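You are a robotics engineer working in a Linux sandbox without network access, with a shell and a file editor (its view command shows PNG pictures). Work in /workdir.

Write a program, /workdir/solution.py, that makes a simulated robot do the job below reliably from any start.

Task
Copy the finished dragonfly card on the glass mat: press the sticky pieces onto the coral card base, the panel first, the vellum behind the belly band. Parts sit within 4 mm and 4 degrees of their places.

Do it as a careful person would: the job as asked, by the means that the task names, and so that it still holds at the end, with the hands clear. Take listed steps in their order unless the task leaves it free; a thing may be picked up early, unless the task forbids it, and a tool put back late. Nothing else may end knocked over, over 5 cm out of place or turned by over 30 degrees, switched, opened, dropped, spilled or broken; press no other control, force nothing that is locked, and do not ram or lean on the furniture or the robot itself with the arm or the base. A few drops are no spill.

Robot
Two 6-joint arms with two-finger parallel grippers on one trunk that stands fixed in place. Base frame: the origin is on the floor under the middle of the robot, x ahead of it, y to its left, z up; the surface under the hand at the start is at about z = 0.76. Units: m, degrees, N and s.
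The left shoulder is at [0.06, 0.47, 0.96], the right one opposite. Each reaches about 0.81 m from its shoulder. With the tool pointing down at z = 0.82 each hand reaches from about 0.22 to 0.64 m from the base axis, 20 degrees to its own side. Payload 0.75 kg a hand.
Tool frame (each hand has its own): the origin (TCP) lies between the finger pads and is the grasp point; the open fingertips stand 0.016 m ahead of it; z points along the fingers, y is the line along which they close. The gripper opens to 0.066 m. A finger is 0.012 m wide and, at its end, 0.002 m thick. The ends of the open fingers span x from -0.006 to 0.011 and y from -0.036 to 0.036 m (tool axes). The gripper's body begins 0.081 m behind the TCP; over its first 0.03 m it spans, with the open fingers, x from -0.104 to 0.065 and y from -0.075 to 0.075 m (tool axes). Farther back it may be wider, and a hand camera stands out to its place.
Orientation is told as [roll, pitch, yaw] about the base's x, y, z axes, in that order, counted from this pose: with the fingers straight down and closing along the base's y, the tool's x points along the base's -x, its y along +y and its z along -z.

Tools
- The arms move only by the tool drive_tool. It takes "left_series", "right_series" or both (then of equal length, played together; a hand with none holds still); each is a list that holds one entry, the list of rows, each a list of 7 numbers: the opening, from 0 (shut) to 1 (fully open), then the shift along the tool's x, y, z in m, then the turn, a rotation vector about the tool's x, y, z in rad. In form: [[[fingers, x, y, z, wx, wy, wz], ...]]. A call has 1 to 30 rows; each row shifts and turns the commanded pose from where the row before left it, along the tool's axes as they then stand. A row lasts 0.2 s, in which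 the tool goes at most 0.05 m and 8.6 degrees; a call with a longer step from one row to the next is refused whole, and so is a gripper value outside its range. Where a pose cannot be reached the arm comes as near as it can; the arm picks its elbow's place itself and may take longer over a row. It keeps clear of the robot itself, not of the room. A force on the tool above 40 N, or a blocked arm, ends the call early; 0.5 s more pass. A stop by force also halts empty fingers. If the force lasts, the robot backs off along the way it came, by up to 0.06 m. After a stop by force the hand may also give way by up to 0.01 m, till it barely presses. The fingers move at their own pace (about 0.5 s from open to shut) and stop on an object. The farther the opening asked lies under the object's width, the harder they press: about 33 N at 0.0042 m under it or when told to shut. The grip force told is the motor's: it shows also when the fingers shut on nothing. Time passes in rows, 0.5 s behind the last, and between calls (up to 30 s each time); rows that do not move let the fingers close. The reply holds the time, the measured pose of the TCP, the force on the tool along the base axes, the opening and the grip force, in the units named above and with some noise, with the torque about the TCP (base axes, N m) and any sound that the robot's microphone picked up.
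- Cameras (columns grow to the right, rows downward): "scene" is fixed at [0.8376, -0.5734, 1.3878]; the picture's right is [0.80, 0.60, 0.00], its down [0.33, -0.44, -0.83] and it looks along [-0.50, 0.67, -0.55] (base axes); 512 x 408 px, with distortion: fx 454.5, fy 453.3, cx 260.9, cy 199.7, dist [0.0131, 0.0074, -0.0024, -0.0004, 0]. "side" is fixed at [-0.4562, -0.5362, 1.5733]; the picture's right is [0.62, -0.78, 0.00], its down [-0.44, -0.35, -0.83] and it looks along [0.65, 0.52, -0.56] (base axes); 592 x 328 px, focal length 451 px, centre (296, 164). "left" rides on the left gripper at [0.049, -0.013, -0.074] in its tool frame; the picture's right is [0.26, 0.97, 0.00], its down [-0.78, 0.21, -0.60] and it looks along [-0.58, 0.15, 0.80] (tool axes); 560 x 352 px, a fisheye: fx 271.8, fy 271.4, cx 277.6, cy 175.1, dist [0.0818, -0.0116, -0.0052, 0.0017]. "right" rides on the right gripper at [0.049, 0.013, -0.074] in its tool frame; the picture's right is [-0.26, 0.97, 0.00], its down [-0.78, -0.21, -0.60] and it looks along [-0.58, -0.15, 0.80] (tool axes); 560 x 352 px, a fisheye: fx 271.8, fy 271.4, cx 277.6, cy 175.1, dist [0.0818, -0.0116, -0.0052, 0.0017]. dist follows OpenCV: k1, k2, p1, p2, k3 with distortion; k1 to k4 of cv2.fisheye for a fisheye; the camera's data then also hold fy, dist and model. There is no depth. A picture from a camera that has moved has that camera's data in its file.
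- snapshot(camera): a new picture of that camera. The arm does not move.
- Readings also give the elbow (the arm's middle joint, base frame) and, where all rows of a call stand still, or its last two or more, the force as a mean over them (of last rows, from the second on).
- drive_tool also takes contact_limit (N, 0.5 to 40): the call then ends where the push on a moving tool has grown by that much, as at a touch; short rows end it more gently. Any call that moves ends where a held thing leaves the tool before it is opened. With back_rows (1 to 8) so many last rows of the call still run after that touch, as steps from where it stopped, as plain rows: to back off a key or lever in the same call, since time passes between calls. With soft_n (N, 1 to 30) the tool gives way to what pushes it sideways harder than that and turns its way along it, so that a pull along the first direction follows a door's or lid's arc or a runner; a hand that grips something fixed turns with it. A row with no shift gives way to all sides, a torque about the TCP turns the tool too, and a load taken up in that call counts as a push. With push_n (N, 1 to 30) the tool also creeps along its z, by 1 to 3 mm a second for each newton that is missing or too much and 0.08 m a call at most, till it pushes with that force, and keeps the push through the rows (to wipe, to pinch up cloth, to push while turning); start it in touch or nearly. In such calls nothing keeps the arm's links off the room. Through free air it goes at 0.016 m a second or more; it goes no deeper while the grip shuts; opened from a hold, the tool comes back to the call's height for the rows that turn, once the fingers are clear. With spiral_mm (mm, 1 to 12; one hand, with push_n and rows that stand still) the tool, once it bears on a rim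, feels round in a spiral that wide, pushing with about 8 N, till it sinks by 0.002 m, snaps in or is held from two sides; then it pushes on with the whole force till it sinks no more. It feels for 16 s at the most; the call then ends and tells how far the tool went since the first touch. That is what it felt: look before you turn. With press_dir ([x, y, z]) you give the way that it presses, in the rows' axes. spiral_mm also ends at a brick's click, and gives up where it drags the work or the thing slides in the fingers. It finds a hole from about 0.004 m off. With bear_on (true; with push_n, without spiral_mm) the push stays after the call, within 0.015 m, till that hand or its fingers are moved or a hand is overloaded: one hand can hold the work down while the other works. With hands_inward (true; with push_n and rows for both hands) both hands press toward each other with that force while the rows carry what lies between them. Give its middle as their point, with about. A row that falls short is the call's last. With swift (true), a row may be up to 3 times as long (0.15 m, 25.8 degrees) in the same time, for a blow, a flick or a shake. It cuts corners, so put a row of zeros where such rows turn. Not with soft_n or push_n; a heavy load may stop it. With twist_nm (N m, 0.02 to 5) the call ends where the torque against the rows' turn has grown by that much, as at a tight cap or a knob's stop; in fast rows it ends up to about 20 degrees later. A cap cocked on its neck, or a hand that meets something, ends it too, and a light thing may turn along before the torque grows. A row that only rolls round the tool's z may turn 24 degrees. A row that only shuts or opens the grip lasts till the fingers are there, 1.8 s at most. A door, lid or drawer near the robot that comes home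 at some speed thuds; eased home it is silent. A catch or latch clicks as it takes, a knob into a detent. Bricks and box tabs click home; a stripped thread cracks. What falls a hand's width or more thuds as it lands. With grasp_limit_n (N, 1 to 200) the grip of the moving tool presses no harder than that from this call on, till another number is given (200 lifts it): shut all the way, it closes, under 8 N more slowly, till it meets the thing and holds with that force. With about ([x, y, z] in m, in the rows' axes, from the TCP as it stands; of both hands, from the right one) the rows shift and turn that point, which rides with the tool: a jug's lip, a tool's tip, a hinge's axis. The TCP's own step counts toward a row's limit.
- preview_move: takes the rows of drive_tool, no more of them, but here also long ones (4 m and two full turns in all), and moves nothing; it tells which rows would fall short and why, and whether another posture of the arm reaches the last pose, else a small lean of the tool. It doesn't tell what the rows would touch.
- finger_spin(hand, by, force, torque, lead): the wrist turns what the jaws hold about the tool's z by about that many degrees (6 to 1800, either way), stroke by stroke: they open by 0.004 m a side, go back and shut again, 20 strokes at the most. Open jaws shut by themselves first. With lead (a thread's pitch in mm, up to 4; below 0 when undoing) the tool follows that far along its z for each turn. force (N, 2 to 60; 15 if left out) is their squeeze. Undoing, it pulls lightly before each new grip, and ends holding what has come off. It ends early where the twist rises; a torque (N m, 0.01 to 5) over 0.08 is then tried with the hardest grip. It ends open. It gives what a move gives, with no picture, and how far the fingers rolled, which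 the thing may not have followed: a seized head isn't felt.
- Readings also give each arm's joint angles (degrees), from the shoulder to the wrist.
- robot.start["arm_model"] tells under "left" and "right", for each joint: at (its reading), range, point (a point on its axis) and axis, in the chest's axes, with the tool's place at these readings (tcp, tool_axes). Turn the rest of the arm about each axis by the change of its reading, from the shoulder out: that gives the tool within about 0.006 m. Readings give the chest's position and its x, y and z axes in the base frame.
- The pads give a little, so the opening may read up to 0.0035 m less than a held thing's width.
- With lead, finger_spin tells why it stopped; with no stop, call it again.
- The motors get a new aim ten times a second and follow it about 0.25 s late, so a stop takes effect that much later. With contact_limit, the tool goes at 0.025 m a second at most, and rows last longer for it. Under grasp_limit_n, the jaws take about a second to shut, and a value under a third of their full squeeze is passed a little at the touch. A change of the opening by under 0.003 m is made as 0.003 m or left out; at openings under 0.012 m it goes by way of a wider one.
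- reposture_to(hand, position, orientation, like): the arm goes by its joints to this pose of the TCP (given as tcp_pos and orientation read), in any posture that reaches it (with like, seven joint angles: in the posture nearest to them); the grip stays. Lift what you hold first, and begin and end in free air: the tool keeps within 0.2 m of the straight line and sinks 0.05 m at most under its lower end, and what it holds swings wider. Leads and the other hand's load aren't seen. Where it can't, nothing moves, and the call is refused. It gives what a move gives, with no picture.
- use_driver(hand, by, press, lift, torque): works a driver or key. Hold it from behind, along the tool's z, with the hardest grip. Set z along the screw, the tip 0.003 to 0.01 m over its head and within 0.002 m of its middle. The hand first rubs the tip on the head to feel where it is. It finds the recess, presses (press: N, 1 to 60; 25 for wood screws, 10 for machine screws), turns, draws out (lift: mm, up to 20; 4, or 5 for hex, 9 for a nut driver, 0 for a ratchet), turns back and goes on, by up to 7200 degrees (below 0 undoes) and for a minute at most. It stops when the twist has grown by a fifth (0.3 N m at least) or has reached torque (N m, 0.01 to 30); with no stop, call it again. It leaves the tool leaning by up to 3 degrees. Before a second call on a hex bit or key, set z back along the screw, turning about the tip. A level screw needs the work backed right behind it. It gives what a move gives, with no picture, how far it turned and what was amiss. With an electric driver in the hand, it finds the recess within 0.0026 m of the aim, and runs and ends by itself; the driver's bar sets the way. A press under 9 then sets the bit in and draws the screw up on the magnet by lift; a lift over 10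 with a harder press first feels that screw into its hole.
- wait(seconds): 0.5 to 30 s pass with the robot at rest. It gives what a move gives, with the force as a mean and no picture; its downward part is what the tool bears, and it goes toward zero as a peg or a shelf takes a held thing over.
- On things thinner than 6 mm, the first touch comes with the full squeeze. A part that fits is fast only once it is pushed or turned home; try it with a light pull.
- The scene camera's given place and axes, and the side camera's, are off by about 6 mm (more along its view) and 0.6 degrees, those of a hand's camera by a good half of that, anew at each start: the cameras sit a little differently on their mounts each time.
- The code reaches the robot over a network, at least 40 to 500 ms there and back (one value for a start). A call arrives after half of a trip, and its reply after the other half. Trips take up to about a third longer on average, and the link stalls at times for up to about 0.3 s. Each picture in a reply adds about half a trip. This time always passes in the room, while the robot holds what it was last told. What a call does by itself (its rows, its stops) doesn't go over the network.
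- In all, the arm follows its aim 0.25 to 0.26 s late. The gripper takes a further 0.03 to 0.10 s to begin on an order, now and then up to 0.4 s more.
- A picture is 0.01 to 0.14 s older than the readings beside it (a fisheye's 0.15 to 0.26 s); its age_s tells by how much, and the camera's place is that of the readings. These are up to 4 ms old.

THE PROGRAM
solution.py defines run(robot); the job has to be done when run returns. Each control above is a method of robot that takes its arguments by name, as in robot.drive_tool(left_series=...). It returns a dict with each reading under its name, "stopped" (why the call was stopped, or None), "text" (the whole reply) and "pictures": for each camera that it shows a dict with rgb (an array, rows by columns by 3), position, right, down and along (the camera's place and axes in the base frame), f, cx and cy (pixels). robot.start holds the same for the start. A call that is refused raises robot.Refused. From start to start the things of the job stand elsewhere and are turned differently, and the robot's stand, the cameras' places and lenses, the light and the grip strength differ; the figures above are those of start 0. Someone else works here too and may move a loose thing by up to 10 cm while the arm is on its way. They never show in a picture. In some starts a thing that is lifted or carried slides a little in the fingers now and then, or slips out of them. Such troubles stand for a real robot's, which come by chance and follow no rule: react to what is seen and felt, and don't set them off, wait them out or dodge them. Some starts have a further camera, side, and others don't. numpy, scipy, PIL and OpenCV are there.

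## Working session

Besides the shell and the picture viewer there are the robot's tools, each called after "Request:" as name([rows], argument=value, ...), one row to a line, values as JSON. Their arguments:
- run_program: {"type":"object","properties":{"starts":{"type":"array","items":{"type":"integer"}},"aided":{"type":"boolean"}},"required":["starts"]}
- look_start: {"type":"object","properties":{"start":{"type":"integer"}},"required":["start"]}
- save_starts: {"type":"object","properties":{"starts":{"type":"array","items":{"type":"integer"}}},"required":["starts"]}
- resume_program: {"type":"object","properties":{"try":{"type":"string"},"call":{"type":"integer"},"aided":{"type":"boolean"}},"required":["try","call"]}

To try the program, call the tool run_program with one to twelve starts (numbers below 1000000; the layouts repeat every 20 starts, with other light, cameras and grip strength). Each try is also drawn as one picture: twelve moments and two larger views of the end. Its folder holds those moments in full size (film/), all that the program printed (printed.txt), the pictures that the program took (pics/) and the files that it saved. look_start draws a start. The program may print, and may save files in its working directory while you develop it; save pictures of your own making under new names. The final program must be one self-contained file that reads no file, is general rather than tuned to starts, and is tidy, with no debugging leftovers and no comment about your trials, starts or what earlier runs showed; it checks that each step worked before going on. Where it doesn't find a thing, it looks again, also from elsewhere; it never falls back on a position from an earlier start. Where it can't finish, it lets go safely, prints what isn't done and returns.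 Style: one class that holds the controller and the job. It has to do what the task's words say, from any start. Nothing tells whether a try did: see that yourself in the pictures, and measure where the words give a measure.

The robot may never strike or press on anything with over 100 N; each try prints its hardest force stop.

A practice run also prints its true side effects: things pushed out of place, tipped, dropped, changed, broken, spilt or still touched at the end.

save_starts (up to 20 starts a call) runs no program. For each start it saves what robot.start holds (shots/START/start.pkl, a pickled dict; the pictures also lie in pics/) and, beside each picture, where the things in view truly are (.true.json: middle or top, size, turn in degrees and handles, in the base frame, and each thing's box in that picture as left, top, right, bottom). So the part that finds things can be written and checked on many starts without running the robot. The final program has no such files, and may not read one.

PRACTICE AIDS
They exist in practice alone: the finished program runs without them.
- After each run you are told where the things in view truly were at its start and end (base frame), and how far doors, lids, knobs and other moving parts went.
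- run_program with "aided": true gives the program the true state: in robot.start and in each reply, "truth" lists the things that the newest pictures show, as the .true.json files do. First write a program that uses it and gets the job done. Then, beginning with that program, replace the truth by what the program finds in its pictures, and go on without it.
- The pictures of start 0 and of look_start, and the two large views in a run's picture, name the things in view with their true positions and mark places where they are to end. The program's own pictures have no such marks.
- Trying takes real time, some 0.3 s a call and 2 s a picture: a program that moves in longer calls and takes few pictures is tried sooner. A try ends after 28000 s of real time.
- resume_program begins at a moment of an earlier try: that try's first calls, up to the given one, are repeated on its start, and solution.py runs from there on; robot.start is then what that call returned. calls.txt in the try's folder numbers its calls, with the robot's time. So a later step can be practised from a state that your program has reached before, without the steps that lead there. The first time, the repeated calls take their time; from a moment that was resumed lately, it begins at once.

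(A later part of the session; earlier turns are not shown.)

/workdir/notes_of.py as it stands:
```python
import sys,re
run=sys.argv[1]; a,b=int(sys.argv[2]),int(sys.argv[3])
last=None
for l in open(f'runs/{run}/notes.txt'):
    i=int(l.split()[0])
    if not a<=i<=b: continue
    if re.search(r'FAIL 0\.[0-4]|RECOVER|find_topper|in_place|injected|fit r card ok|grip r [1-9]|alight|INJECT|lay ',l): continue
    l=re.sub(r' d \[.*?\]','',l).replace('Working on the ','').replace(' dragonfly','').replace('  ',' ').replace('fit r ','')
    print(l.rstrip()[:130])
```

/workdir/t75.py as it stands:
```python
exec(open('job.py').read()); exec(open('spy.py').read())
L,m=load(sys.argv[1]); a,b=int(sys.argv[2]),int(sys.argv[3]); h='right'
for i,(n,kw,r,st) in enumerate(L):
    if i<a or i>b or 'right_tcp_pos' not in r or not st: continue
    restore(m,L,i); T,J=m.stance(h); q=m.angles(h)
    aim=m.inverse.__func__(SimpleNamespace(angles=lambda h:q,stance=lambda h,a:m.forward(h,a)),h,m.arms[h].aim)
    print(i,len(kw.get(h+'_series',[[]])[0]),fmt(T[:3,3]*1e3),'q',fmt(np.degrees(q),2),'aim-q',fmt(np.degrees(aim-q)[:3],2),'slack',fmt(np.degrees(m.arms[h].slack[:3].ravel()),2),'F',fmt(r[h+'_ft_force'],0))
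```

Request:
run_program(starts=[3,49,50,54,55,56,57,58,59,61,62,63], aided=true)

```text
start 3: the program ran to its end; ended at 966 s after 510 calls; force stops 0; side effects: none; picture: runs/058_start3/film.png
truly, at the start (base frame, m): embossed coral panel middle [0.361, 0.217, 0.799], turned -93.0 degrees; vellum strip middle [0.291, -0.24, 0.782], turned -82.0 degrees; pearled belly band middle [0.345, -0.233, 0.783], turned -82.0 degrees; sentiment label middle [0.407, -0.28, 0.783], turned -82.0 degrees; die-cut butterfly middle [0.329, -0.334, 0.784], turned -82.0 degrees; small dragonfly middle [0.455, -0.27, 0.784], turned -82.0 degrees; large dragonfly middle [0.413, -0.171, 0.784], turned -82.0 degrees; coral card base middle [0.385, 0.0, 0.777], turned -90.0 degrees; card platform middle [0.385, 0.0, 0.769], turned -90.0 degrees; panel board middle [0.361, 0.217, 0.779], turned -93.0 degrees; topper board middle [0.365, -0.23, 0.771], turned -82.0 degrees; yellow blending tool middle [0.56, -0.355, 0.796], turned -90.0 degrees; wooden stamp middle [0.535, -0.455, 0.772], turned -82.0 degrees; pink dye pad lid middle [0.584, -0.206, 0.778], turned -67.0 degrees; coral dye pad lid middle [0.6, -0.243, 0.778], turned -67.0 degrees; orange card flap middle [0.632, -0.075, 0.768], turned to -0.0 degrees (shut 0.0, open 178.0)
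truly, at the end (base frame, m): embossed coral panel middle [0.383, -0.002, 0.779], turned -90.0 degrees; vellum strip middle [0.341, -0.004, 0.78], turned -90.0 degrees; pearled belly band middle [0.341, 0.0, 0.781], turned -90.0 degrees; sentiment label middle [0.432, -0.035, 0.781], turned -90.0 degrees; die-cut butterfly middle [0.44, 0.03, 0.782], turned -90.0 degrees; small dragonfly middle [0.395, -0.033, 0.782], turned -89.0 degrees; large dragonfly middle [0.356, 0.027, 0.783], turned -89.0 degrees; coral card base middle [0.384, -0.002, 0.777], turned -90.0 degrees; card platform middle [0.385, -0.001, 0.769], turned -90.0 degrees; panel board middle [0.361, 0.217, 0.779], turned -93.0 degrees; orange card flap middle [0.632, -0.075, 0.768], turned to -0.0 degrees (shut 0.0, open 178.0); glass craft mat middle [0.694, -0.004, 0.763], turned -91.0 degrees; dragonfly greeting card front middle [0.696, 0.048, 0.771], turned to -0.0 degrees (shut 0.0, open 178.0); dragonfly greeting card middle [0.696, 0.048, 0.769], turned -86.0 degrees; orange greeting card middle [0.674, -0.089, 0.767], turned -112.0 degrees; topper board middle [0.367, -0.228, 0.771], turned -82.0 degrees
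truly, parts that move: orange card flap turns from 0 (shut) to 178 (open) degrees: -0 at the start, -0 to -0 on the way, -0 at the end; peach card blank front turns from 0 (shut) to 178 (open) degrees: 2.4 at the start, 2.4 to 2.4 on the way, 2.4 at the end; leaf folder flap turns from 0 (shut) to 178 (open) degrees: -0 at the start, -0 to -0 on the way, -0 at the end; dragonfly greeting card front turns from 0 (shut) to 178 (open) degrees: -0 at the start, -0 to -0 on the way, -0 at the end
345 label: row 7 (right hand): the held thing left the tool.
369 369 FELL label 0.76 T[0.426, -0.093, 0.775] -88.0 t12
CUT OFF BY MY TIME GUARD
511 calls panel(0,-1,0) vellu(2,1,0) band(-2,1,0) large(-0,0,1) label(-1,-1,0) small(-1,-1,1) butte(-1,-1,0)

start 49: the program ran to its end; ended at 899 s after 409 calls; force stops 0; side effects: dc small is still touched; picture: runs/058_start49/film.png
truly, at the start (base frame, m): embossed coral panel middle [0.378, 0.287, 0.799], turned -90.0 degrees; vellum strip middle [0.29, -0.133, 0.782], turned -88.0 degrees; pearled belly band middle [0.345, -0.131, 0.783], turned -88.0 degrees; sentiment label middle [0.403, -0.183, 0.783], turned -88.0 degrees; die-cut butterfly middle [0.32, -0.23, 0.784], turned -88.0 degrees; small dragonfly middle [0.451, -0.179, 0.784], turned -88.0 degrees; large dragonfly middle [0.419, -0.076, 0.784], turned -88.0 degrees; coral card base middle [0.385, 0.1, 0.777], turned -90.0 degrees; card platform middle [0.385, 0.1, 0.769], turned -90.0 degrees; topper board middle [0.365, -0.13, 0.771], turned -88.0 degrees; panel board middle [0.378, 0.287, 0.779], turned -90.0 degrees; yellow blending tool middle [0.56, -0.255, 0.796], turned -90.0 degrees; wooden stamp middle [0.535, -0.355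, 0.772], turned -82.0 degrees; pink dye pad lid middle [0.589, -0.107, 0.778], turned -66.0 degrees; coral dye pad lid middle [0.606, -0.144, 0.778], turned -66.0 degrees; pink dye ink pad middle [0.589, -0.107, 0.773], turned -66.0 degrees
truly, at the end (base frame, m): embossed coral panel middle [0.385, 0.097, 0.779], turned -90.0 degrees; vellum strip middle [0.34, 0.098, 0.78], turned -90.0 degrees; pearled belly band middle [0.341, 0.097, 0.781], turned -90.0 degrees; sentiment label middle [0.433, 0.062, 0.781], turned -90.0 degrees; die-cut butterfly middle [0.32, -0.23, 0.784], turned -88.0 degrees; small dragonfly middle [0.395, 0.065, 0.805], turned -90.0 degrees; large dragonfly middle [0.356, 0.126, 0.783], turned -89.0 degrees; coral card base middle [0.384, 0.098, 0.777], turned -90.0 degrees; card platform middle [0.385, 0.098, 0.769], turned -90.0 degrees; topper board middle [0.366, -0.13, 0.771], turned -88.0 degrees; panel board middle [0.378, 0.287, 0.779], turned -90.0 degrees; orange card flap middle [0.635, 0.025, 0.768], turned to -0.0 degrees (shut 0.0, open 178.0); pink dye pad lid middle [0.589, -0.107, 0.778], turned -66.0 degrees; pink dye ink pad middle [0.589, -0.107, 0.773], turned -66.0 degrees; orange greeting card middle [0.677, 0.012, 0.767], turned -111.0 degrees; coral dye pad lid middle [0.606, -0.144, 0.778], turned -66.0 degrees
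truly, parts that move: leaf folder flap turns from 0 (shut) to 178 (open) degrees: -0 at the start, -0 to -0 on the way, -0 at the end; orange card flap turns from 0 (shut) to 178 (open) degrees: -0 at the start, -0 to -0 on the way, -0 at the end; flower folder flap turns from 0 (shut) to 178 (open) degrees: -0 at the start, -0 to -0 on the way, -0 at the end; peach card blank front turns from 0 (shut) to 178 (open) degrees: 2.4 at the start, 2.4 to 2.4 on the way, 2.4 at the end; dragonfly greeting card front turns from 0 (shut) to 178 (open) degrees: -0 at the start, -0 to -0 on the way, -0 at the end
343 343 FELL label 0.63 T[0.423, -0.029, 0.769] -89.0 t0
CUT OFF BY MY TIME GUARD
410 calls panel(1,1,0) vellu(0,0,0) band(1,1,0) large(1,0,1) label(2,0,0) small(1,-1,0) butte(359,-121,2)

start 50: the program ran to its end; ended at 1002 s after 500 calls; force stops 0; side effects: none; picture: runs/058_start50/film.png
truly, at the start (base frame, m): embossed coral panel middle [0.377, 0.118, 0.799], turned -88.0 degrees; vellum strip middle [0.283, -0.368, 0.782], turned -91.0 degrees; pearled belly band middle [0.338, -0.369, 0.783], turned -91.0 degrees; sentiment label middle [0.391, -0.425, 0.783], turned -91.0 degrees; die-cut butterfly middle [0.305, -0.467, 0.784], turned -91.0 degrees; small dragonfly middle [0.44, -0.424, 0.784], turned -91.0 degrees; large dragonfly middle [0.415, -0.319, 0.784], turned -91.0 degrees; coral card base middle [0.385, -0.1, 0.777], turned -90.0 degrees; card platform middle [0.385, -0.1, 0.769], turned -90.0 degrees; panel board middle [0.377, 0.118, 0.779], turned -88.0 degrees; topper board middle [0.358, -0.37, 0.771], turned -91.0 degrees; yellow blending tool middle [0.56, -0.455, 0.796], turned -90.0 degrees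; wooden stamp middle [0.535, -0.555, 0.772], turned -82.0 degrees; pink blending tool middle [0.63, -0.455, 0.796], turned -90.0 degrees; wooden stamp middle [0.6, -0.54, 0.772], turned -96.0 degrees; coral dye pad lid middle [0.611, -0.356, 0.778], turned -65.0 degrees
truly, at the end (base frame, m): embossed coral panel middle [0.384, -0.103, 0.779], turned -90.0 degrees; vellum strip middle [0.34, -0.101, 0.78], turned -90.0 degrees; pearled belly band middle [0.341, -0.1, 0.781], turned -89.0 degrees; sentiment label middle [0.433, -0.137, 0.781], turned -90.0 degrees; die-cut butterfly middle [0.441, -0.07, 0.782], turned -90.0 degrees; small dragonfly middle [0.398, -0.133, 0.782], turned -89.0 degrees; large dragonfly middle [0.356, -0.074, 0.783], turned -90.0 degrees; panel board middle [0.377, 0.118, 0.779], turned -88.0 degrees; topper board middle [0.36, -0.369, 0.771], turned -91.0 degrees; coral card base middle [0.385, -0.102, 0.777], turned -90.0 degrees; pink dye pad lid middle [0.594, -0.319, 0.778], turned -65.0 degrees; card platform middle [0.385, -0.101, 0.769], turned -90.0 degrees; pink dye ink pad middle [0.594, -0.319, 0.773], turned -65.0 degrees; yellow blending tool middle [0.56, -0.455, 0.796], turned -90.0 degrees; coral dye pad lid middle [0.611, -0.356, 0.778], turned -65.0 degrees; coral dye ink pad middle [0.611, -0.356, 0.773], turned -65.0 degrees
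truly, parts that move: peach card blank front turns from 0 (shut) to 178 (open) degrees: 2.4 at the start, 2.4 to 2.4 on the way, 2.4 at the end; leaf folder flap turns from 0 (shut) to 178 (open) degrees: -0 at the start, -0 to -0 on the way, -0 at the end; orange card flap turns from 0 (shut) to 178 (open) degrees: -0 at the start, -0 to -0 on the way, -0 at the end; dragonfly greeting card front turns from 0 (shut) to 178 (open) degrees: -0 at the start, -0 to -0 on the way, -0 at the end; flower folder flap turns from 0 (shut) to 178 (open) degrees: -0 at the start, -0 to -0 on the way, -0 at the end
338 338 FELL label 0.78 T[0.424, -0.2, 0.77] -90.0 t19
498 The card is finished.
501 calls panel(1,-1,0) vellu(-1,-1,0) band(-2,0,1) large(1,-1,0) label(1,-1,0) small(-1,1,1) butte(-1,-1,0)

start 54: the program ran to its end; ended at 1011 s after 534 calls; force stops 0; side effects: none; picture: runs/058_start54/film.png
truly, at the start (base frame, m): embossed coral panel middle [0.382, 0.209, 0.799], turned -89.0 degrees; vellum strip middle [0.273, -0.213, 0.782], turned -91.0 degrees; pearled belly band middle [0.328, -0.214, 0.783], turned -91.0 degrees; sentiment label middle [0.382, -0.269, 0.783], turned -91.0 degrees; die-cut butterfly middle [0.297, -0.312, 0.784], turned -91.0 degrees; small dragonfly middle [0.431, -0.268, 0.784], turned -91.0 degrees; large dragonfly middle [0.405, -0.163, 0.784], turned -91.0 degrees; coral card base middle [0.385, 0.0, 0.777], turned -90.0 degrees; card platform middle [0.385, 0.0, 0.769], turned -90.0 degrees; panel board middle [0.382, 0.209, 0.779], turned -89.0 degrees; yellow blending tool middle [0.56, -0.355, 0.796], turned -90.0 degrees; topper board middle [0.348, -0.214, 0.771], turned -91.0 degrees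; wooden stamp middle [0.535, -0.455, 0.772], turned -82.0 degrees; pink blending tool middle [0.63, -0.355, 0.796], turned -90.0 degrees; wooden stamp middle [0.6, -0.44, 0.772], turned -96.0 degrees; coral dye pad lid middle [0.617, -0.25, 0.778], turned -65.0 degrees
truly, at the end (base frame, m): embossed coral panel middle [0.385, -0.003, 0.779], turned -90.0 degrees; vellum strip middle [0.341, -0.002, 0.78], turned -90.0 degrees; pearled belly band middle [0.341, -0.002, 0.781], turned -90.0 degrees; sentiment label middle [0.433, -0.037, 0.781], turned -90.0 degrees; die-cut butterfly middle [0.442, 0.029, 0.782], turned -89.0 degrees; small dragonfly middle [0.395, -0.034, 0.782], turned -89.0 degrees; large dragonfly middle [0.355, 0.027, 0.783], turned -89.0 degrees; topper board middle [0.349, -0.215, 0.771], turned -91.0 degrees; panel board middle [0.382, 0.209, 0.779], turned -89.0 degrees; coral card base middle [0.384, -0.002, 0.777], turned -90.0 degrees; pink dye pad lid middle [0.599, -0.213, 0.778], turned -65.0 degrees; card platform middle [0.385, -0.001, 0.769], turned -90.0 degrees; yellow blending tool middle [0.56, -0.355, 0.796], turned -90.0 degrees; pink dye ink pad middle [0.599, -0.213, 0.773], turned -65.0 degrees; coral dye pad lid middle [0.617, -0.25, 0.778], turned -65.0 degrees; coral dye ink pad middle [0.617, -0.25, 0.773], turned -65.0 degrees
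truly, parts that move: peach card blank front turns from 0 (shut) to 178 (open) degrees: 2.4 at the start, 2.4 to 2.4 on the way, 2.4 at the end; leaf folder flap turns from 0 (shut) to 178 (open) degrees: -0 at the start, -0 to -0 on the way, -0 at the end; orange card flap turns from 0 (shut) to 178 (open) degrees: -0 at the start, -0 to -0 on the way, -0 at the end; flower folder flap turns from 0 (shut) to 178 (open) degrees: -0 at the start, -0 to -0 on the way, -0 at the end; dragonfly greeting card front turns from 0 (shut) to 178 (open) degrees: -0 at the start, -0 to -0 on the way, -0 at the end
382 382 FELL label 0.73 T[0.42, -0.101, 0.774] -90.0 t10
532 The card is finished.
535 calls panel(1,1,0) vellu(-0,1,0) band(-0,1,0) large(-0,-1,1) label(1,0,0) small(0,-1,1) butte(-0,1,1)

start 55: the program ran to its end; ended at 970 s after 500 calls; force stops 0; side effects: none; picture: runs/058_start55/film.png
truly, at the start (base frame, m): embossed coral panel middle [0.368, 0.329, 0.799], turned -93.0 degrees; vellum strip middle [0.282, -0.134, 0.782], turned -90.0 degrees; pearled belly band middle [0.337, -0.134, 0.783], turned -90.0 degrees; sentiment label middle [0.392, -0.189, 0.783], turned -90.0 degrees; die-cut butterfly middle [0.307, -0.232, 0.784], turned -90.0 degrees; small dragonfly middle [0.441, -0.186, 0.784], turned -90.0 degrees; large dragonfly middle [0.413, -0.082, 0.784], turned -90.0 degrees; topper board middle [0.357, -0.134, 0.771], turned -90.0 degrees; coral card base middle [0.385, 0.1, 0.777], turned -90.0 degrees; card platform middle [0.385, 0.1, 0.769], turned -90.0 degrees; yellow blending tool middle [0.56, -0.255, 0.796], turned -90.0 degrees; pink dye pad lid middle [0.588, -0.115, 0.778], turned -65.0 degrees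; pink dye ink pad middle [0.588, -0.115, 0.773], turned -65.0 degrees; panel board middle [0.368, 0.329, 0.779], turned -93.0 degrees; coral dye pad lid middle [0.605, -0.152, 0.778], turned -65.0 degrees; coral dye ink pad middle [0.605, -0.152, 0.773], turned -65.0 degrees
truly, at the end (base frame, m): embossed coral panel middle [0.385, 0.096, 0.779], turned -91.0 degrees; vellum strip middle [0.34, 0.097, 0.78], turned -90.0 degrees; pearled belly band middle [0.34, 0.098, 0.781], turned -90.0 degrees; sentiment label middle [0.433, 0.063, 0.781], turned -90.0 degrees; die-cut butterfly middle [0.441, 0.127, 0.782], turned -89.0 degrees; small dragonfly middle [0.396, 0.065, 0.782], turned -90.0 degrees; large dragonfly middle [0.355, 0.125, 0.783], turned -90.0 degrees; topper board middle [0.358, -0.133, 0.771], turned -90.0 degrees; panel board middle [0.368, 0.329, 0.779], turned -93.0 degrees; coral card base middle [0.384, 0.098, 0.777], turned -90.0 degrees; pink dye pad lid middle [0.588, -0.115, 0.778], turned -65.0 degrees; pink dye ink pad middle [0.588, -0.115, 0.773], turned -65.0 degrees; card platform middle [0.385, 0.098, 0.769], turned -90.0 degrees; yellow blending tool middle [0.56, -0.255, 0.796], turned -90.0 degrees; coral dye pad lid middle [0.605, -0.152, 0.778], turned -65.0 degrees; coral dye ink pad middle [0.605, -0.152, 0.773], turned -65.0 degrees
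truly, parts that move: leaf folder flap turns from 0 (shut) to 178 (open) degrees: -0 at the start, -0 to -0 on the way, -0 at the end; flower folder flap turns from 0 (shut) to 178 (open) degrees: -0 at the start, -0 to -0 on the way, -0 at the end; orange card flap turns from 0 (shut) to 178 (open) degrees: -0 at the start, -0 to -0 on the way, -0 at the end; peach card blank front turns from 0 (shut) to 178 (open) degrees: 2.4 at the start, 2.4 to 2.4 on the way, 2.4 at the end; dragonfly greeting card front turns from 0 (shut) to 178 (open) degrees: -0 at the start, -0 to -0 on the way, -0 at the end
349 349 FELL label 0.63 T[0.418, -0.031, 0.769] -90.0 t0
498 The card is finished.
501 calls panel(2,1,-1) vellu(1,0,0) band(0,0,0) large(2,-1,0) label(1,0,0) small(1,0,0) butte(2,-0,1)

start 56: the program ran to its end; ended at 1027 s after 522 calls; force stops 0; side effects: none; picture: runs/058_start56/film.png
truly, at the start (base frame, m): embossed coral panel middle [0.366, 0.215, 0.799], turned -95.0 degrees; vellum strip middle [0.283, -0.253, 0.782], turned -90.0 degrees; pearled belly band middle [0.338, -0.253, 0.783], turned -90.0 degrees; sentiment label middle [0.394, -0.308, 0.783], turned -90.0 degrees; die-cut butterfly middle [0.309, -0.351, 0.784], turned -90.0 degrees; small dragonfly middle [0.442, -0.305, 0.784], turned -90.0 degrees; large dragonfly middle [0.414, -0.201, 0.784], turned -90.0 degrees; coral card base middle [0.385, 0.0, 0.777], turned -90.0 degrees; card platform middle [0.385, 0.0, 0.769], turned -90.0 degrees; panel board middle [0.366, 0.215, 0.779], turned -95.0 degrees; topper board middle [0.358, -0.253, 0.771], turned -90.0 degrees; orange card flap middle [0.644, -0.073, 0.768], turned to -0.0 degrees (shut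 0.0, open 178.0); yellow blending tool middle [0.56, -0.355, 0.796], turned -90.0 degrees; pink dye pad lid middle [0.6, -0.205, 0.778], turned -65.0 degrees; pink dye ink pad middle [0.6, -0.205, 0.773], turned -65.0 degrees; dragonfly greeting card front middle [0.704, 0.052, 0.771], turned to -0.0 degrees (shut 0.0, open 178.0)
truly, at the end (base frame, m): embossed coral panel middle [0.386, -0.003, 0.779], turned -91.0 degrees; vellum strip middle [0.34, -0.001, 0.78], turned -90.0 degrees; pearled belly band middle [0.341, -0.002, 0.781], turned -90.0 degrees; sentiment label middle [0.435, -0.039, 0.781], turned -90.0 degrees; die-cut butterfly middle [0.442, 0.03, 0.782], turned -90.0 degrees; small dragonfly middle [0.396, -0.036, 0.782], turned -90.0 degrees; large dragonfly middle [0.356, 0.026, 0.783], turned -90.0 degrees; panel board middle [0.366, 0.215, 0.779], turned -95.0 degrees; topper board middle [0.362, -0.253, 0.771], turned -90.0 degrees; pink dye pad lid middle [0.6, -0.205, 0.778], turned -65.0 degrees; coral card base middle [0.385, -0.002, 0.777], turned -90.0 degrees; yellow blending tool middle [0.56, -0.355, 0.796], turned -90.0 degrees; pink dye ink pad middle [0.6, -0.205, 0.773], turned -65.0 degrees; card platform middle [0.385, -0.002, 0.769], turned -90.0 degrees; coral dye pad lid middle [0.617, -0.242, 0.778], turned -65.0 degrees; coral dye ink pad middle [0.617, -0.242, 0.773], turned -65.0 degrees
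truly, parts that move: orange card flap turns from 0 (shut) to 178 (open) degrees: -0 at the start, -0 to -0 on the way, -0 at the end; dragonfly greeting card front turns from 0 (shut) to 178 (open) degrees: -0 at the start, -0 to -0 on the way, -0 at the end; peach card blank front turns from 0 (shut) to 178 (open) degrees: 2.4 at the start, 2.4 to 2.4 on the way, 2.4 at the end; leaf folder flap turns from 0 (shut) to 178 (open) degrees: -0 at the start, -0 to -0 on the way, -0 at the end
370 370 FELL label 0.80 T[0.423, -0.093, 0.772] -90.0 t22
520 The card is finished.
523 calls panel(1,1,-1) vellu(-1,-1,0) band(-0,0,0) large(0,-1,0) label(3,1,0) small(2,-1,0) butte(-1,-0,0)

start 57: the program ran to its end; ended at 1010 s after 529 calls; force stops 0; side effects: none; picture: runs/058_start57/film.png
truly, at the start (base frame, m): embossed coral panel middle [0.367, 0.274, 0.799], turned -90.0 degrees; vellum strip middle [0.287, -0.173, 0.782], turned -83.0 degrees; pearled belly band middle [0.341, -0.167, 0.783], turned -83.0 degrees; sentiment label middle [0.402, -0.215, 0.783], turned -83.0 degrees; die-cut butterfly middle [0.323, -0.268, 0.784], turned -83.0 degrees; small dragonfly middle [0.451, -0.206, 0.784], turned -83.0 degrees; large dragonfly middle [0.411, -0.106, 0.784], turned -83.0 degrees; coral card base middle [0.385, 0.1, 0.777], turned -90.0 degrees; card platform middle [0.385, 0.1, 0.769], turned -90.0 degrees; panel board middle [0.367, 0.274, 0.779], turned -90.0 degrees; topper board middle [0.361, -0.164, 0.771], turned -83.0 degrees; orange card flap middle [0.635, 0.026, 0.768], turned to -0.0 degrees (shut 0.0, open 178.0); pink dye pad lid middle [0.593, -0.107, 0.778], turned -65.0 degrees; pink dye ink pad middle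 [0.593, -0.107, 0.773], turned -65.0 degrees; yellow blending tool middle [0.56, -0.255, 0.796], turned -90.0 degrees; coral dye pad lid middle [0.61, -0.144, 0.778], turned -65.0 degrees
truly, at the end (base frame, m): embossed coral panel middle [0.387, 0.097, 0.779], turned -89.0 degrees; vellum strip middle [0.341, 0.098, 0.78], turned -90.0 degrees; pearled belly band middle [0.341, 0.099, 0.781], turned -89.0 degrees; sentiment label middle [0.433, 0.065, 0.781], turned -90.0 degrees; die-cut butterfly middle [0.443, 0.13, 0.782], turned -90.0 degrees; small dragonfly middle [0.397, 0.066, 0.782], turned -90.0 degrees; large dragonfly middle [0.358, 0.128, 0.783], turned -90.0 degrees; topper board middle [0.36, -0.161, 0.771], turned -84.0 degrees; panel board middle [0.367, 0.274, 0.779], turned -90.0 degrees; coral card base middle [0.385, 0.098, 0.777], turned -90.0 degrees; pink dye pad lid middle [0.593, -0.107, 0.778], turned -65.0 degrees; yellow blending tool middle [0.56, -0.255, 0.796], turned -90.0 degrees; pink dye ink pad middle [0.593, -0.107, 0.773], turned -65.0 degrees; card platform middle [0.385, 0.099, 0.769], turned -90.0 degrees; coral dye pad lid middle [0.61, -0.144, 0.778], turned -65.0 degrees; coral dye ink pad middle [0.61, -0.144, 0.773], turned -65.0 degrees
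truly, parts that move: orange card flap turns from 0 (shut) to 178 (open) degrees: -0 at the start, -0 to -0 on the way, -0 at the end; leaf folder flap turns from 0 (shut) to 178 (open) degrees: -0 at the start, -0 to -0 on the way, -0 at the end; flower folder flap turns from 0 (shut) to 178 (open) degrees: -0 at the start, -0 to -0 on the way, -0 at the end; peach card blank front turns from 0 (shut) to 178 (open) degrees: 2.4 at the start, 2.4 to 2.4 on the way, 2.4 at the end; dragonfly greeting card front turns from 0 (shut) to 178 (open) degrees: -0 at the start, -0 to -0 on the way, -0 at the end
96 panel: the right hand did not come over its goal.
353 353 FELL label 0.75 T[0.426, -0.005, 0.761] -84.0 t0
406 label: the right hand did not come over its goal.
495 butterfly: the card was not where it had been.
527 The card is finished.
530 calls panel(1,2,1) vellu(0,0,0) band(-1,0,1) large(-2,1,0) label(-1,-1,0) small(0,0,0) butte(-1,1,0)

start 58: the program ran to its end; ended at 871 s after 442 calls; force stops 0; side effects: dc panel is still touched; picture: runs/058_start58/film.png
truly, at the start (base frame, m): embossed coral panel middle [0.371, 0.234, 0.799], turned -102.0 degrees; vellum strip middle [0.316, -0.27, 0.782], turned -90.0 degrees; pearled belly band middle [0.371, -0.27, 0.783], turned -90.0 degrees; sentiment label middle [0.426, -0.326, 0.783], turned -90.0 degrees; die-cut butterfly middle [0.34, -0.368, 0.784], turned -90.0 degrees; small dragonfly middle [0.475, -0.324, 0.784], turned -90.0 degrees; large dragonfly middle [0.447, -0.219, 0.784], turned -90.0 degrees; coral card base middle [0.385, 0.0, 0.777], turned -90.0 degrees; card platform middle [0.385, 0.0, 0.769], turned -90.0 degrees; panel board middle [0.371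, 0.234, 0.779], turned -102.0 degrees; topper board middle [0.391, -0.27, 0.771], turned -90.0 degrees; orange card flap middle [0.636, -0.084, 0.768], turned to -0.0 degrees (shut 0.0, open 178.0); pink dye pad lid middle [0.591, -0.215, 0.778], turned -66.0 degrees; pink dye ink pad middle [0.591, -0.215, 0.773], turned -66.0 degrees; yellow blending tool middle [0.56, -0.355, 0.796], turned -90.0 degrees; orange greeting card middle [0.678, -0.096, 0.767], turned -111.0 degrees
truly, at the end (base frame, m): embossed coral panel middle [0.384, -0.002, 0.779], turned -90.0 degrees; vellum strip middle [0.34, -0.002, 0.78], turned -89.0 degrees; pearled belly band middle [0.341, -0.002, 0.781], turned -90.0 degrees; sentiment label middle [0.431, -0.033, 0.781], turned -90.0 degrees; die-cut butterfly middle [0.342, -0.366, 0.784], turned -91.0 degrees; small dragonfly middle [0.476, -0.323, 0.784], turned -91.0 degrees; large dragonfly middle [0.356, 0.026, 0.783], turned -89.0 degrees; coral card base middle [0.385, -0.002, 0.777], turned -90.0 degrees; card platform middle [0.385, -0.001, 0.769], turned -90.0 degrees; orange card flap middle [0.636, -0.084, 0.768], turned to -0.0 degrees (shut 0.0, open 178.0); topper board middle [0.393, -0.269, 0.771], turned -91.0 degrees; panel board middle [0.371, 0.234, 0.779], turned -102.0 degrees; pink dye pad lid middle [0.591, -0.215, 0.778], turned -66.0 degrees; pink dye ink pad middle [0.591, -0.215, 0.773], turned -66.0 degrees; orange greeting card middle [0.678, -0.096, 0.767], turned -111.0 degrees; glass craft mat middle [0.696, -0.011, 0.763], turned -90.0 degrees
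truly, parts that move: orange card flap turns from 0 (shut) to 178 (open) degrees: -0 at the start, -0 to -0 on the way, -0 at the end; peach card blank front turns from 0 (shut) to 178 (open) degrees: 2.4 at the start, 2.4 to 2.4 on the way, 2.4 at the end; leaf folder flap turns from 0 (shut) to 178 (open) degrees: -0 at the start, -0 to -0 on the way, -0 at the end; flower folder flap turns from 0 (shut) to 178 (open) degrees: -0 at the start, -0 to -0 on the way, -0 at the end; dragonfly greeting card front turns from 0 (shut) to 178 (open) degrees: -0 at the start, -0 to -0 on the way, -0 at the end
321 321 FELL label 0.72 T[0.43, -0.115, 0.761] -90.0 t0
331 label: the label was not where it had been.
341 label: the label was not where it had been.
351 label: the label was not where it had been.
361 label: the label was not where it had been.
381 label: the fingers missed the label.
CUT OFF BY MY TIME GUARD
443 calls panel(0,-1,0) vellu(-0,-1,1) band(-0,0,0) large(0,-1,1) label(-3,-3,0) small(289,79,-1) butte(395,-100,-1)

start 59: the program ran to its end; ended at 1005 s after 478 calls; force stops 0; side effects: none; picture: runs/058_start59/film.png
truly, at the start (base frame, m): embossed coral panel middle [0.351, 0.301, 0.799], turned -87.0 degrees; vellum strip middle [0.291, -0.188, 0.782], turned -84.0 degrees; pearled belly band middle [0.346, -0.183, 0.783], turned -84.0 degrees; sentiment label middle [0.406, -0.232, 0.783], turned -84.0 degrees; die-cut butterfly middle [0.326, -0.284, 0.784], turned -84.0 degrees; small dragonfly middle [0.455, -0.225, 0.784], turned -84.0 degrees; large dragonfly middle [0.417, -0.124, 0.784], turned -84.0 degrees; coral card base middle [0.385, 0.1, 0.777], turned -90.0 degrees; card platform middle [0.385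, 0.1, 0.769], turned -90.0 degrees; panel board middle [0.351, 0.301, 0.779], turned -87.0 degrees; topper board middle [0.366, -0.181, 0.771], turned -84.0 degrees; yellow blending tool middle [0.56, -0.255, 0.796], turned -90.0 degrees; wooden stamp middle [0.535, -0.355, 0.772], turned -82.0 degrees; orange card flap middle [0.635, 0.025, 0.768], turned to -0.0 degrees (shut 0.0, open 178.0); pink dye pad lid middle [0.589, -0.107, 0.778], turned -66.0 degrees; pink dye ink pad middle [0.589, -0.107, 0.773], turned -66.0 degrees
truly, at the end (base frame, m): embossed coral panel middle [0.384, 0.097, 0.779], turned -90.0 degrees; vellum strip middle [0.34, 0.099, 0.78], turned -90.0 degrees; pearled belly band middle [0.34, 0.099, 0.781], turned -90.0 degrees; sentiment label middle [0.434, 0.064, 0.781], turned -90.0 degrees; die-cut butterfly middle [0.441, 0.13, 0.782], turned -90.0 degrees; small dragonfly middle [0.397, 0.067, 0.782], turned -89.0 degrees; large dragonfly middle [0.356, 0.127, 0.783], turned -90.0 degrees; panel board middle [0.351, 0.301, 0.779], turned -87.0 degrees; topper board middle [0.367, -0.18, 0.771], turned -84.0 degrees; pink dye pad lid middle [0.589, -0.107, 0.778], turned -66.0 degrees; coral card base middle [0.384, 0.098, 0.777], turned -90.0 degrees; pink dye ink pad middle [0.589, -0.107, 0.773], turned -66.0 degrees; yellow blending tool middle [0.56, -0.255, 0.796], turned -90.0 degrees; card platform middle [0.385, 0.098, 0.769], turned -90.0 degrees; coral dye pad lid middle [0.606, -0.144, 0.778], turned -66.0 degrees; coral dye ink pad middle [0.606, -0.144, 0.773], turned -66.0 degrees
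truly, parts that move: orange card flap turns from 0 (shut) to 178 (open) degrees: -0 at the start, -0 to -0 on the way, -0 at the end; leaf folder flap turns from 0 (shut) to 178 (open) degrees: -0 at the start, -0 to -0 on the way, -0 at the end; flower folder flap turns from 0 (shut) to 178 (open) degrees: -0 at the start, -0 to -0 on the way, -0 at the end; peach card blank front turns from 0 (shut) to 178 (open) degrees: 2.4 at the start, 2.4 to 2.4 on the way, 2.4 at the end; dragonfly greeting card front turns from 0 (shut) to 178 (open) degrees: -0 at the start, -0 to -0 on the way, -0 at the end
319 319 FELL label 0.84 T[0.429, 0.015, 0.774] -90.0 t28
476 The card is finished.
479 calls panel(1,0,0) vellu(-1,0,0) band(-1,0,0) large(-0,0,0) label(-0,1,0) small(-1,1,1) butte(-1,-0,0)

start 61: the program ran to its end; ended at 944 s after 487 calls; force stops 0; side effects: none; picture: runs/058_start61/film.png
truly, at the start (base frame, m): embossed coral panel middle [0.385, 0.287, 0.799], turned -83.0 degrees; vellum strip middle [0.281, -0.165, 0.782], turned -86.0 degrees; pearled belly band middle [0.336, -0.161, 0.783], turned -86.0 degrees; sentiment label middle [0.395, -0.212, 0.783], turned -86.0 degrees; die-cut butterfly middle [0.313, -0.261, 0.784], turned -86.0 degrees; small dragonfly middle [0.444, -0.206, 0.784], turned -86.0 degrees; large dragonfly middle [0.408, -0.104, 0.784], turned -86.0 degrees; coral card base middle [0.385, 0.1, 0.777], turned -90.0 degrees; card platform middle [0.385, 0.1, 0.769], turned -90.0 degrees; topper board middle [0.356, -0.159, 0.771], turned -86.0 degrees; yellow blending tool middle [0.56, -0.255, 0.796], turned -90.0 degrees; panel board middle [0.385, 0.287, 0.779], turned -83.0 degrees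; wooden stamp middle [0.535, -0.355, 0.772], turned -82.0 degrees; pink dye pad lid middle [0.591, -0.115, 0.778], turned -67.0 degrees; coral dye pad lid middle [0.607, -0.152, 0.778], turned -67.0 degrees; pink blending tool middle [0.63, -0.255, 0.796], turned -90.0 degrees
truly, at the end (base frame, m): embossed coral panel middle [0.386, 0.097, 0.779], turned -90.0 degrees; vellum strip middle [0.341, 0.098, 0.78], turned -90.0 degrees; pearled belly band middle [0.341, 0.098, 0.781], turned -90.0 degrees; sentiment label middle [0.435, 0.064, 0.781], turned -91.0 degrees; die-cut butterfly middle [0.441, 0.13, 0.782], turned -89.0 degrees; small dragonfly middle [0.396, 0.067, 0.782], turned -90.0 degrees; large dragonfly middle [0.356, 0.126, 0.783], turned -90.0 degrees; topper board middle [0.357, -0.159, 0.771], turned -86.0 degrees; panel board middle [0.385, 0.287, 0.779], turned -83.0 degrees; pink dye pad lid middle [0.591, -0.115, 0.778], turned -67.0 degrees; coral card base middle [0.385, 0.098, 0.777], turned -90.0 degrees; pink dye ink pad middle [0.591, -0.115, 0.773], turned -67.0 degrees; card platform middle [0.385, 0.099, 0.769], turned -90.0 degrees; yellow blending tool middle [0.56, -0.255, 0.796], turned -90.0 degrees; coral dye pad lid middle [0.607, -0.152, 0.778], turned -67.0 degrees; coral dye ink pad middle [0.607, -0.152, 0.773], turned -67.0 degrees
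truly, parts that move: orange card flap turns from 0 (shut) to 178 (open) degrees: -0 at the start, -0 to -0 on the way, -0 at the end; leaf folder flap turns from 0 (shut) to 178 (open) degrees: -0 at the start, -0 to -0 on the way, -0 at the end; flower folder flap turns from 0 (shut) to 178 (open) degrees: -0 at the start, -0 to -0 on the way, -0 at the end; peach card blank front turns from 0 (shut) to 178 (open) degrees: 2.4 at the start, 2.4 to 2.4 on the way, 2.4 at the end; dragonfly greeting card front turns from 0 (shut) to 178 (open) degrees: -0 at the start, -0 to -0 on the way, -0 at the end
329 329 FELL label 0.67 T[0.421, -0.027, 0.768] -89.0 t14
485 The card is finished.
488 calls panel(1,1,0) vellu(0,0,0) band(0,0,0) large(1,-1,0) label(-0,1,-1) small(-1,-1,0) butte(-1,-1,1)

start 62: the program ran to its end; ended at 1377 s after 566 calls; force stops 0; side effects: none; picture: runs/058_start62/film.png
truly, at the start (base frame, m): embossed coral panel middle [0.349, 0.212, 0.799], turned -92.0 degrees; vellum strip middle [0.289, -0.234, 0.782], turned -91.0 degrees; pearled belly band middle [0.344, -0.235, 0.783], turned -91.0 degrees; sentiment label middle [0.398, -0.29, 0.783], turned -91.0 degrees; die-cut butterfly middle [0.312, -0.333, 0.784], turned -91.0 degrees; small dragonfly middle [0.447, -0.288, 0.784], turned -91.0 degrees; large dragonfly middle [0.42, -0.184, 0.784], turned -91.0 degrees; topper board middle [0.364, -0.235, 0.771], turned -91.0 degrees; coral card base middle [0.385, 0.0, 0.777], turned -90.0 degrees; card platform middle [0.385, 0.0, 0.769], turned -90.0 degrees; yellow blending tool middle [0.56, -0.355, 0.796], turned -90.0 degrees; wooden stamp middle [0.535, -0.455, 0.772], turned -82.0 degrees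; panel board middle [0.349, 0.212, 0.779], turned -92.0 degrees; pink dye pad lid middle [0.584, -0.213, 0.778], turned -66.0 degrees; coral dye pad lid middle [0.6, -0.25, 0.778], turned -66.0 degrees; pink dye ink pad middle [0.584, -0.213, 0.773], turned -66.0 degrees
truly, at the end (base frame, m): embossed coral panel middle [0.385, -0.003, 0.779], turned -91.0 degrees; vellum strip middle [0.341, -0.005, 0.78], turned -90.0 degrees; pearled belly band middle [0.341, -0.004, 0.781], turned -90.0 degrees; sentiment label middle [0.433, -0.037, 0.781], turned -90.0 degrees; die-cut butterfly middle [0.441, 0.028, 0.782], turned -89.0 degrees; small dragonfly middle [0.396, -0.035, 0.782], turned -89.0 degrees; large dragonfly middle [0.356, 0.027, 0.783], turned -90.0 degrees; topper board middle [0.362, -0.234, 0.771], turned -91.0 degrees; panel board middle [0.349, 0.212, 0.779], turned -92.0 degrees; pink dye pad lid middle [0.584, -0.213, 0.778], turned -66.0 degrees; coral card base middle [0.385, -0.002, 0.777], turned -90.0 degrees; pink dye ink pad middle [0.584, -0.213, 0.773], turned -66.0 degrees; card platform middle [0.385, -0.002, 0.769], turned -90.0 degrees; yellow blending tool middle [0.56, -0.355, 0.796], turned -90.0 degrees; coral dye pad lid middle [0.6, -0.25, 0.778], turned -66.0 degrees; coral dye ink pad middle [0.6, -0.25, 0.773], turned -66.0 degrees
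truly, parts that move: leaf folder flap turns from 0 (shut) to 178 (open) degrees: -0 at the start, -0 to -0 on the way, -0 at the end; orange card flap turns from 0 (shut) to 178 (open) degrees: -0 at the start, -0 to -0 on the way, -0 at the end; peach card blank front turns from 0 (shut) to 178 (open) degrees: 2.4 at the start, 2.4 to 2.4 on the way, 2.4 at the end; dragonfly greeting card front turns from 0 (shut) to 178 (open) degrees: -0 at the start, -0 to -0 on the way, -0 at the end
375 375 FELL label 0.64 T[0.419, -0.129, 0.769] -91.0 t0
489 butterfly: row 14 (right hand): the held thing left the tool.
508 butterfly: the fingers missed the butterfly.
564 The card is finished.
567 calls panel(1,0,-1) vellu(3,0,0) band(2,0,0) large(-0,-1,0) label(1,-1,0) small(1,-1,1) butte(1,-1,1)

start 63: the program ran to its end; ended at 976 s after 503 calls; force stops 0; side effects: none; picture: runs/058_start63/film.png
truly, at the start (base frame, m): embossed coral panel middle [0.361, 0.217, 0.799], turned -93.0 degrees; vellum strip middle [0.291, -0.24, 0.782], turned -82.0 degrees; pearled belly band middle [0.345, -0.233, 0.783], turned -82.0 degrees; sentiment label middle [0.407, -0.28, 0.783], turned -82.0 degrees; die-cut butterfly middle [0.329, -0.334, 0.784], turned -82.0 degrees; small dragonfly middle [0.455, -0.27, 0.784], turned -82.0 degrees; large dragonfly middle [0.413, -0.171, 0.784], turned -82.0 degrees; coral card base middle [0.385, 0.0, 0.777], turned -90.0 degrees; card platform middle [0.385, 0.0, 0.769], turned -90.0 degrees; panel board middle [0.361, 0.217, 0.779], turned -93.0 degrees; topper board middle [0.365, -0.23, 0.771], turned -82.0 degrees; yellow blending tool middle [0.56, -0.355, 0.796], turned -90.0 degrees; wooden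 stamp middle [0.535, -0.455, 0.772], turned -82.0 degrees; pink blending tool middle [0.63, -0.355, 0.796], turned -90.0 degrees; coral dye pad lid middle [0.6, -0.243, 0.778], turned -67.0 degrees; pink dye pad lid middle [0.584, -0.206, 0.778], turned -67.0 degrees
truly, at the end (base frame, m): embossed coral panel middle [0.385, -0.003, 0.779], turned -91.0 degrees; vellum strip middle [0.339, -0.001, 0.78], turned -90.0 degrees; pearled belly band middle [0.341, 0.0, 0.781], turned -90.0 degrees; sentiment label middle [0.434, -0.034, 0.781], turned -90.0 degrees; die-cut butterfly middle [0.443, 0.029, 0.782], turned -89.0 degrees; small dragonfly middle [0.398, -0.035, 0.782], turned -90.0 degrees; large dragonfly middle [0.356, 0.027, 0.783], turned -89.0 degrees; topper board middle [0.365, -0.229, 0.771], turned -82.0 degrees; panel board middle [0.361, 0.217, 0.779], turned -93.0 degrees; pink dye pad lid middle [0.584, -0.206, 0.778], turned -67.0 degrees; coral card base middle [0.385, -0.002, 0.777], turned -90.0 degrees; pink dye ink pad middle [0.584, -0.206, 0.773], turned -67.0 degrees; card platform middle [0.385, -0.001, 0.769], turned -90.0 degrees; coral dye pad lid middle [0.6, -0.243, 0.778], turned -67.0 degrees; yellow blending tool middle [0.56, -0.355, 0.796], turned -90.0 degrees; coral dye ink pad middle [0.6, -0.243, 0.773], turned -67.0 degrees
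truly, parts that move: peach card blank front turns from 0 (shut) to 178 (open) degrees: 2.4 at the start, 2.4 to 2.4 on the way, 2.4 at the end; orange card flap turns from 0 (shut) to 178 (open) degrees: -0 at the start, -0 to -0 on the way, -0 at the end; leaf folder flap turns from 0 (shut) to 178 (open) degrees: -0 at the start, -0 to -0 on the way, -0 at the end; dragonfly greeting card front turns from 0 (shut) to 178 (open) degrees: -0 at the start, -0 to -0 on the way, -0 at the end
336 336 FELL label 0.65 T[0.423, -0.122, 0.769] -87.0 t0
501 The card is finished.
504 calls panel(1,0,-1) vellu(-1,-2,0) band(-2,0,0) large(-0,-1,1) label(-2,0,0) small(1,1,0) butte(-0,1,1)
```

```bash
cd /workdir && python t75.py 058_start57 88 97 | cut -c1-175; python t75.py 058_start57 402 407| cut -c1-175; grep -E "^(49[0-9]|50[0-3]) " runs/058_start57/notes.txt | cut -c1-150; python notes_of.py 058_start58 321 443 | cut -c1-125
```

```text
88 13 [449.6 99.2 781.8] q [50.36 67.01 34.99 21.92 53.19 126.01] aim-q [0.05 -1.96 -1.03] slack [-0.16 0.14 -1.29 1.09 -1.06 0.14] F [11 13 -3]
89 5 [450.0 100.0 783.7] q [50.33 67.02 34.71 22.13 53.29 125.90] aim-q [0.01 -1.73 -0.77] slack [-0.03 0.13 -1.50 1.07 -1.04 0.15] F [-2 -2 -2]
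90 6 [450.0 100.9 787.6] q [50.36 66.79 34.46 22.09 53.58 125.96] aim-q [0.07 -1.77 -0.34] slack [-0.03 0.13 -1.45 1.09 -1.04 0.15] F [-10 -11 -0]
91 6 [446.4 102.1 786.6] q [50.66 66.50 35.22 22.17 53.23 125.90] aim-q [-0.19 -1.51 -1.33] slack [0.02 0.17 -1.46 1.10 -0.92 0.20] F [-3 -3 -2]
92 5 [449.2 101.8 788.8] q [50.42 66.78 34.30 22.20 53.72 125.90] aim-q [-0.02 -1.89 -0.18] slack [-0.06 0.13 -1.38 1.06 -1.10 0.16] F [11 13 -2]
93 6 [450.8 102.7 786.9] q [50.39 67.80 32.58 21.89 54.37 126.23] aim-q [-0.02 -2.35 0.62] slack [-0.04 0.12 -1.47 1.01 -1.10 0.16] F [6 8 -1]
94 6 [453.6 106.3 791.5] q [50.39 68.81 29.90 21.70 55.29 126.41] aim-q [-0.04 -2.76 1.59] slack [-0.04 0.12 -1.72 0.95 -1.10 0.16] F [-5 -6 -0]
95 6 [456.3 108.3 794.7] q [50.37 68.80 29.58 21.68 54.69 126.23] aim-q [-0.03 -2.45 0.42] slack [-0.04 0.12 -2.06 0.91 -1.10 0.16] F [10 11 -1]
96 7 [459.1 111.8 803.5] q [50.37 68.89 28.10 21.67 54.92 126.29] aim-q [-0.04 -2.42 1.90] slack [-0.04 0.12 -1.96 0.96 -1.10 0.16] F [5 6 1]
97 1 [459.2 112.4 803.7] q [50.37 68.96 28.00 21.80 54.83 126.32] aim-q [-0.04 -2.48 2.00] slack [-0.04 0.12 -1.85 0.97 -1.10 0.16] F [-6 -6 1]
402 6 [442.0 74.9 791.2] q [49.28 60.08 46.28 23.38 52.32 123.55] aim-q [-0.01 -1.91 -0.54] slack [-0.02 0.10 -1.78 1.09 -1.06 0.02] F [7 8 -1]
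403 6 [442.3 75.3 788.8] q [49.30 60.40 46.11 23.40 52.13 123.39] aim-q [-0.04 -1.88 -0.89] slack [-0.02 0.10 -1.72 1.10 -1.06 0.02] F [-9 -11 -2]
404 5 [442.9 76.2 787.5] q [49.30 60.77 45.66 23.44 52.10 123.30] aim-q [-0.03 -2.01 -0.62] slack [-0.02 0.10 -1.68 1.10 -1.06 0.02] F [-6 -6 -1]
405 5 [443.5 77.1 787.1] q [49.31 61.14 45.01 23.38 52.34 123.18] aim-q [-0.03 -2.11 -0.41] slack [-0.02 0.10 -1.70 1.10 -1.06 0.02] F [-10 -12 -2]
406 5 [445.2 79.2 791.7] q [49.31 61.18 44.20 23.34 52.60 123.11] aim-q [-0.02 -1.86 -0.25] slack [-0.02 0.10 -1.75 1.10 -1.06 0.02] F [-7 -8 -0]
407 1 [445.9 79.5 792.1] q [49.29 61.15 44.20 23.33 52.42 123.21] aim-q [-0.00 -1.84 -0.25] slack [-0.02 0.10 -1.68 1.10 -1.06 0.02] F [6 7 -1]
490 lay butterfly t=932
493   fit r card FAIL 0.41 [387.0 98.9 777.7 0.1 -0.0 -89.9] d [0.0 -0.0 -0.0 -0.0 -0.0 0.0] T[0.385, 0.098, 0.777] -90.0 t0
493   fit r card FAIL 0.23 [386.7 99.0 777.7 0.1 -0.0 -90.0] d [-0.0 -0.3 -0.0 -0.0 -0.0 -0.1] T[0.385, 0.098, 0.777] -90.0 t0
493 survey right card t=941
495   fit r card ok 0.98 [384.8 99.8 778.0 0.0 -0.0 -89.9] d [1.1 0.8 -0.0 0.0 -0.0 0.1] T[0.385, 0.098, 0.777] -90.0 t0
495 PRINT Working on the butterfly: the card was not where it had been.
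495 RECOVER
495 lay butterfly t=944
497   fit r card ok 0.70 [386.7 99.7 778.0 0.0 -0.0 -89.9] d [0.2 1.9 0.0 0.0 0.0 -0.1] T[0.385, 0.098, 0.777] -90.0 t0
497   fit r butterfly FAIL 0.45 [440.8 135.0 816.8 -2.0 4.3 -91.1] d [-1.1 -0.1 -0.5 0.0 -0.1 -1.5] T[0.44, 0.133, 0.816] -90.0 t5
497   fit r butterfly FAIL 0.40 [440.7 134.9 817.2 -2.0 4.4 -91.6] d [-0.4 0.4 -0.2 0.1 -0.1 -2.0] T[0.44, 0.133, 0.816] -90.0 t5
497   fit r butterfly FAIL 0.35 [449.2 130.4 816.7 -2.3 4.3 -95.1] d [0.7 -0.1 -0.0 0.0 0.0 -0.6] T[0.44, 0.133, 0.816] -90.0 t5
497   fit r butterfly FAIL 0.45 [448.4 125.5 816.3 -2.5 4.2 -96.9] d [-0.6 0.6 -0.1 0.0 0.0 2.7] T[0.44, 0.133, 0.816] -90.0 t5
499   fit r card ok 0.87 [386.7 99.6 778.0 0.0 -0.0 -89.9] d [0.0 -0.0 -0.0 0.0 -0.0 0.0] T[0.385, 0.098, 0.777] -90.0 t0
499   fit r butterfly ok 0.79 [444.3 131.5 795.8 -2.1 3.9 -89.8] d [-0.5 -0.1 0.4 0.1 0.0 0.1] T[0.443, 0.13, 0.794] -90.0 t4
321  grip r 0.0 -> 0.0 21.1
321 FELL label 0.72 T[0.43, -0.115, 0.761] -90.0 t0
326  label ok 0.89 [429.9 -116.6 793.0 -18.5 3.2 -88.8] T[0.43, -0.115, 0.761] -90.0 t0
328  label ok 0.85 [434.6 -106.8 788.9 -32.1 3.5 -89.2] T[0.43, -0.115, 0.761] -90.0 t0
328 pick label t=668
331 PRINT label: the label was not where it had been.
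336  label ok 0.92 [432.1 -115.3 794.3 -18.0 2.8 -89.1] T[0.43, -0.115, 0.761] -90.0 t0
338  label ok 0.90 [433.8 -113.8 780.7 24.5 3.6 -89.2] T[0.43, -0.115, 0.761] -90.0 t0
338 pick label t=685
341 PRINT label: the label was not where it had been.
346  label ok 0.92 [431.5 -116.5 793.3 -18.7 3.3 -88.8] T[0.43, -0.115, 0.761] -90.0 t0
348  label ok 0.81 [436.4 -106.7 789.6 -31.6 3.7 -89.0] T[0.43, -0.115, 0.761] -90.0 t0
348 pick label t=702
351  label FAIL -1.00 [436.4 -106.7 789.6 -31.6 3.7 -89.0] T[0.43, -0.115, 0.761] -90.0 t0
351 PRINT label: the label was not where it had been.
356  label ok 0.90 [433.9 -114.7 796.5 -19.1 1.1 -88.8] T[0.43, -0.115, 0.761] -90.0 t0
358  label ok 0.65 [438.9 -106.1 791.7 -32.4 1.5 -88.9] T[0.43, -0.115, 0.761] -90.0 t0
358 pick label t=719
361  label FAIL -1.00 [438.9 -106.1 791.7 -32.4 1.5 -88.9] T[0.43, -0.115, 0.761] -90.0 t0
361 PRINT label: the label was not where it had been.
366  label ok 1.00 [439.2 -108.7 774.3 -4.7 -6.4 -89.8] T[0.43, -0.115, 0.761] -90.0 t0
368  label ok 0.98 [436.7 -109.3 765.4 1.4 1.3 -88.9] T[0.43, -0.115, 0.761] -90.0 t0
368 pick label t=736
371  label ok 1.00 [434.9 -109.5 765.5 1.2 -0.1 -88.4] T[0.43, -0.115, 0.761] -90.0 t0
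381  grip r 0.0 -> 0.0175 2.4
381 PRINT label: the fingers missed the label.
387  label ok 1.00 [437.0 -112.0 774.6 -4.7 -6.4 -89.7] T[0.432, -0.115, 0.761] -90.0 t0
389  label FAIL 0.62 [437.5 -113.6 780.1 -30.1 -0.4 -88.5] T[0.432, -0.115, 0.761] -90.0 t0
389  label ok 1.00 [437.4 -108.9 769.6 -5.1 -5.4 -88.3] T[0.432, -0.115, 0.761] -90.0 t0
389 pick label t=778
392  label ok 0.98 [437.3 -109.2 768.5 -3.4 -1.6 -88.4] T[0.432, -0.115, 0.761] -90.0 t0
403  grip r 0.0 -> 0.0132 2.6
404  grip r 0.0 -> 0.0127 7.9
407  label ok 0.50 [433.0 -31.9 798.7 -0.4 -0.5 -88.9] T[0.429, -0.037, 0.793] -90.0 t3
409  label ok 0.50 [435.4 -29.8 793.9 0.1 0.0 -89.1] T[0.432, -0.035, 0.787] -91.0 t4
429  label ok 1.00 [433.3 -28.7 783.7 -0.1 0.0 -88.7] T[0.431, -0.033, 0.781] -90.0 t0
429 pick label t=850
432  label ok 1.00 [433.3 -28.7 783.7 -0.2 0.1 -88.7] T[0.431, -0.033, 0.781] -90.0 t0
```

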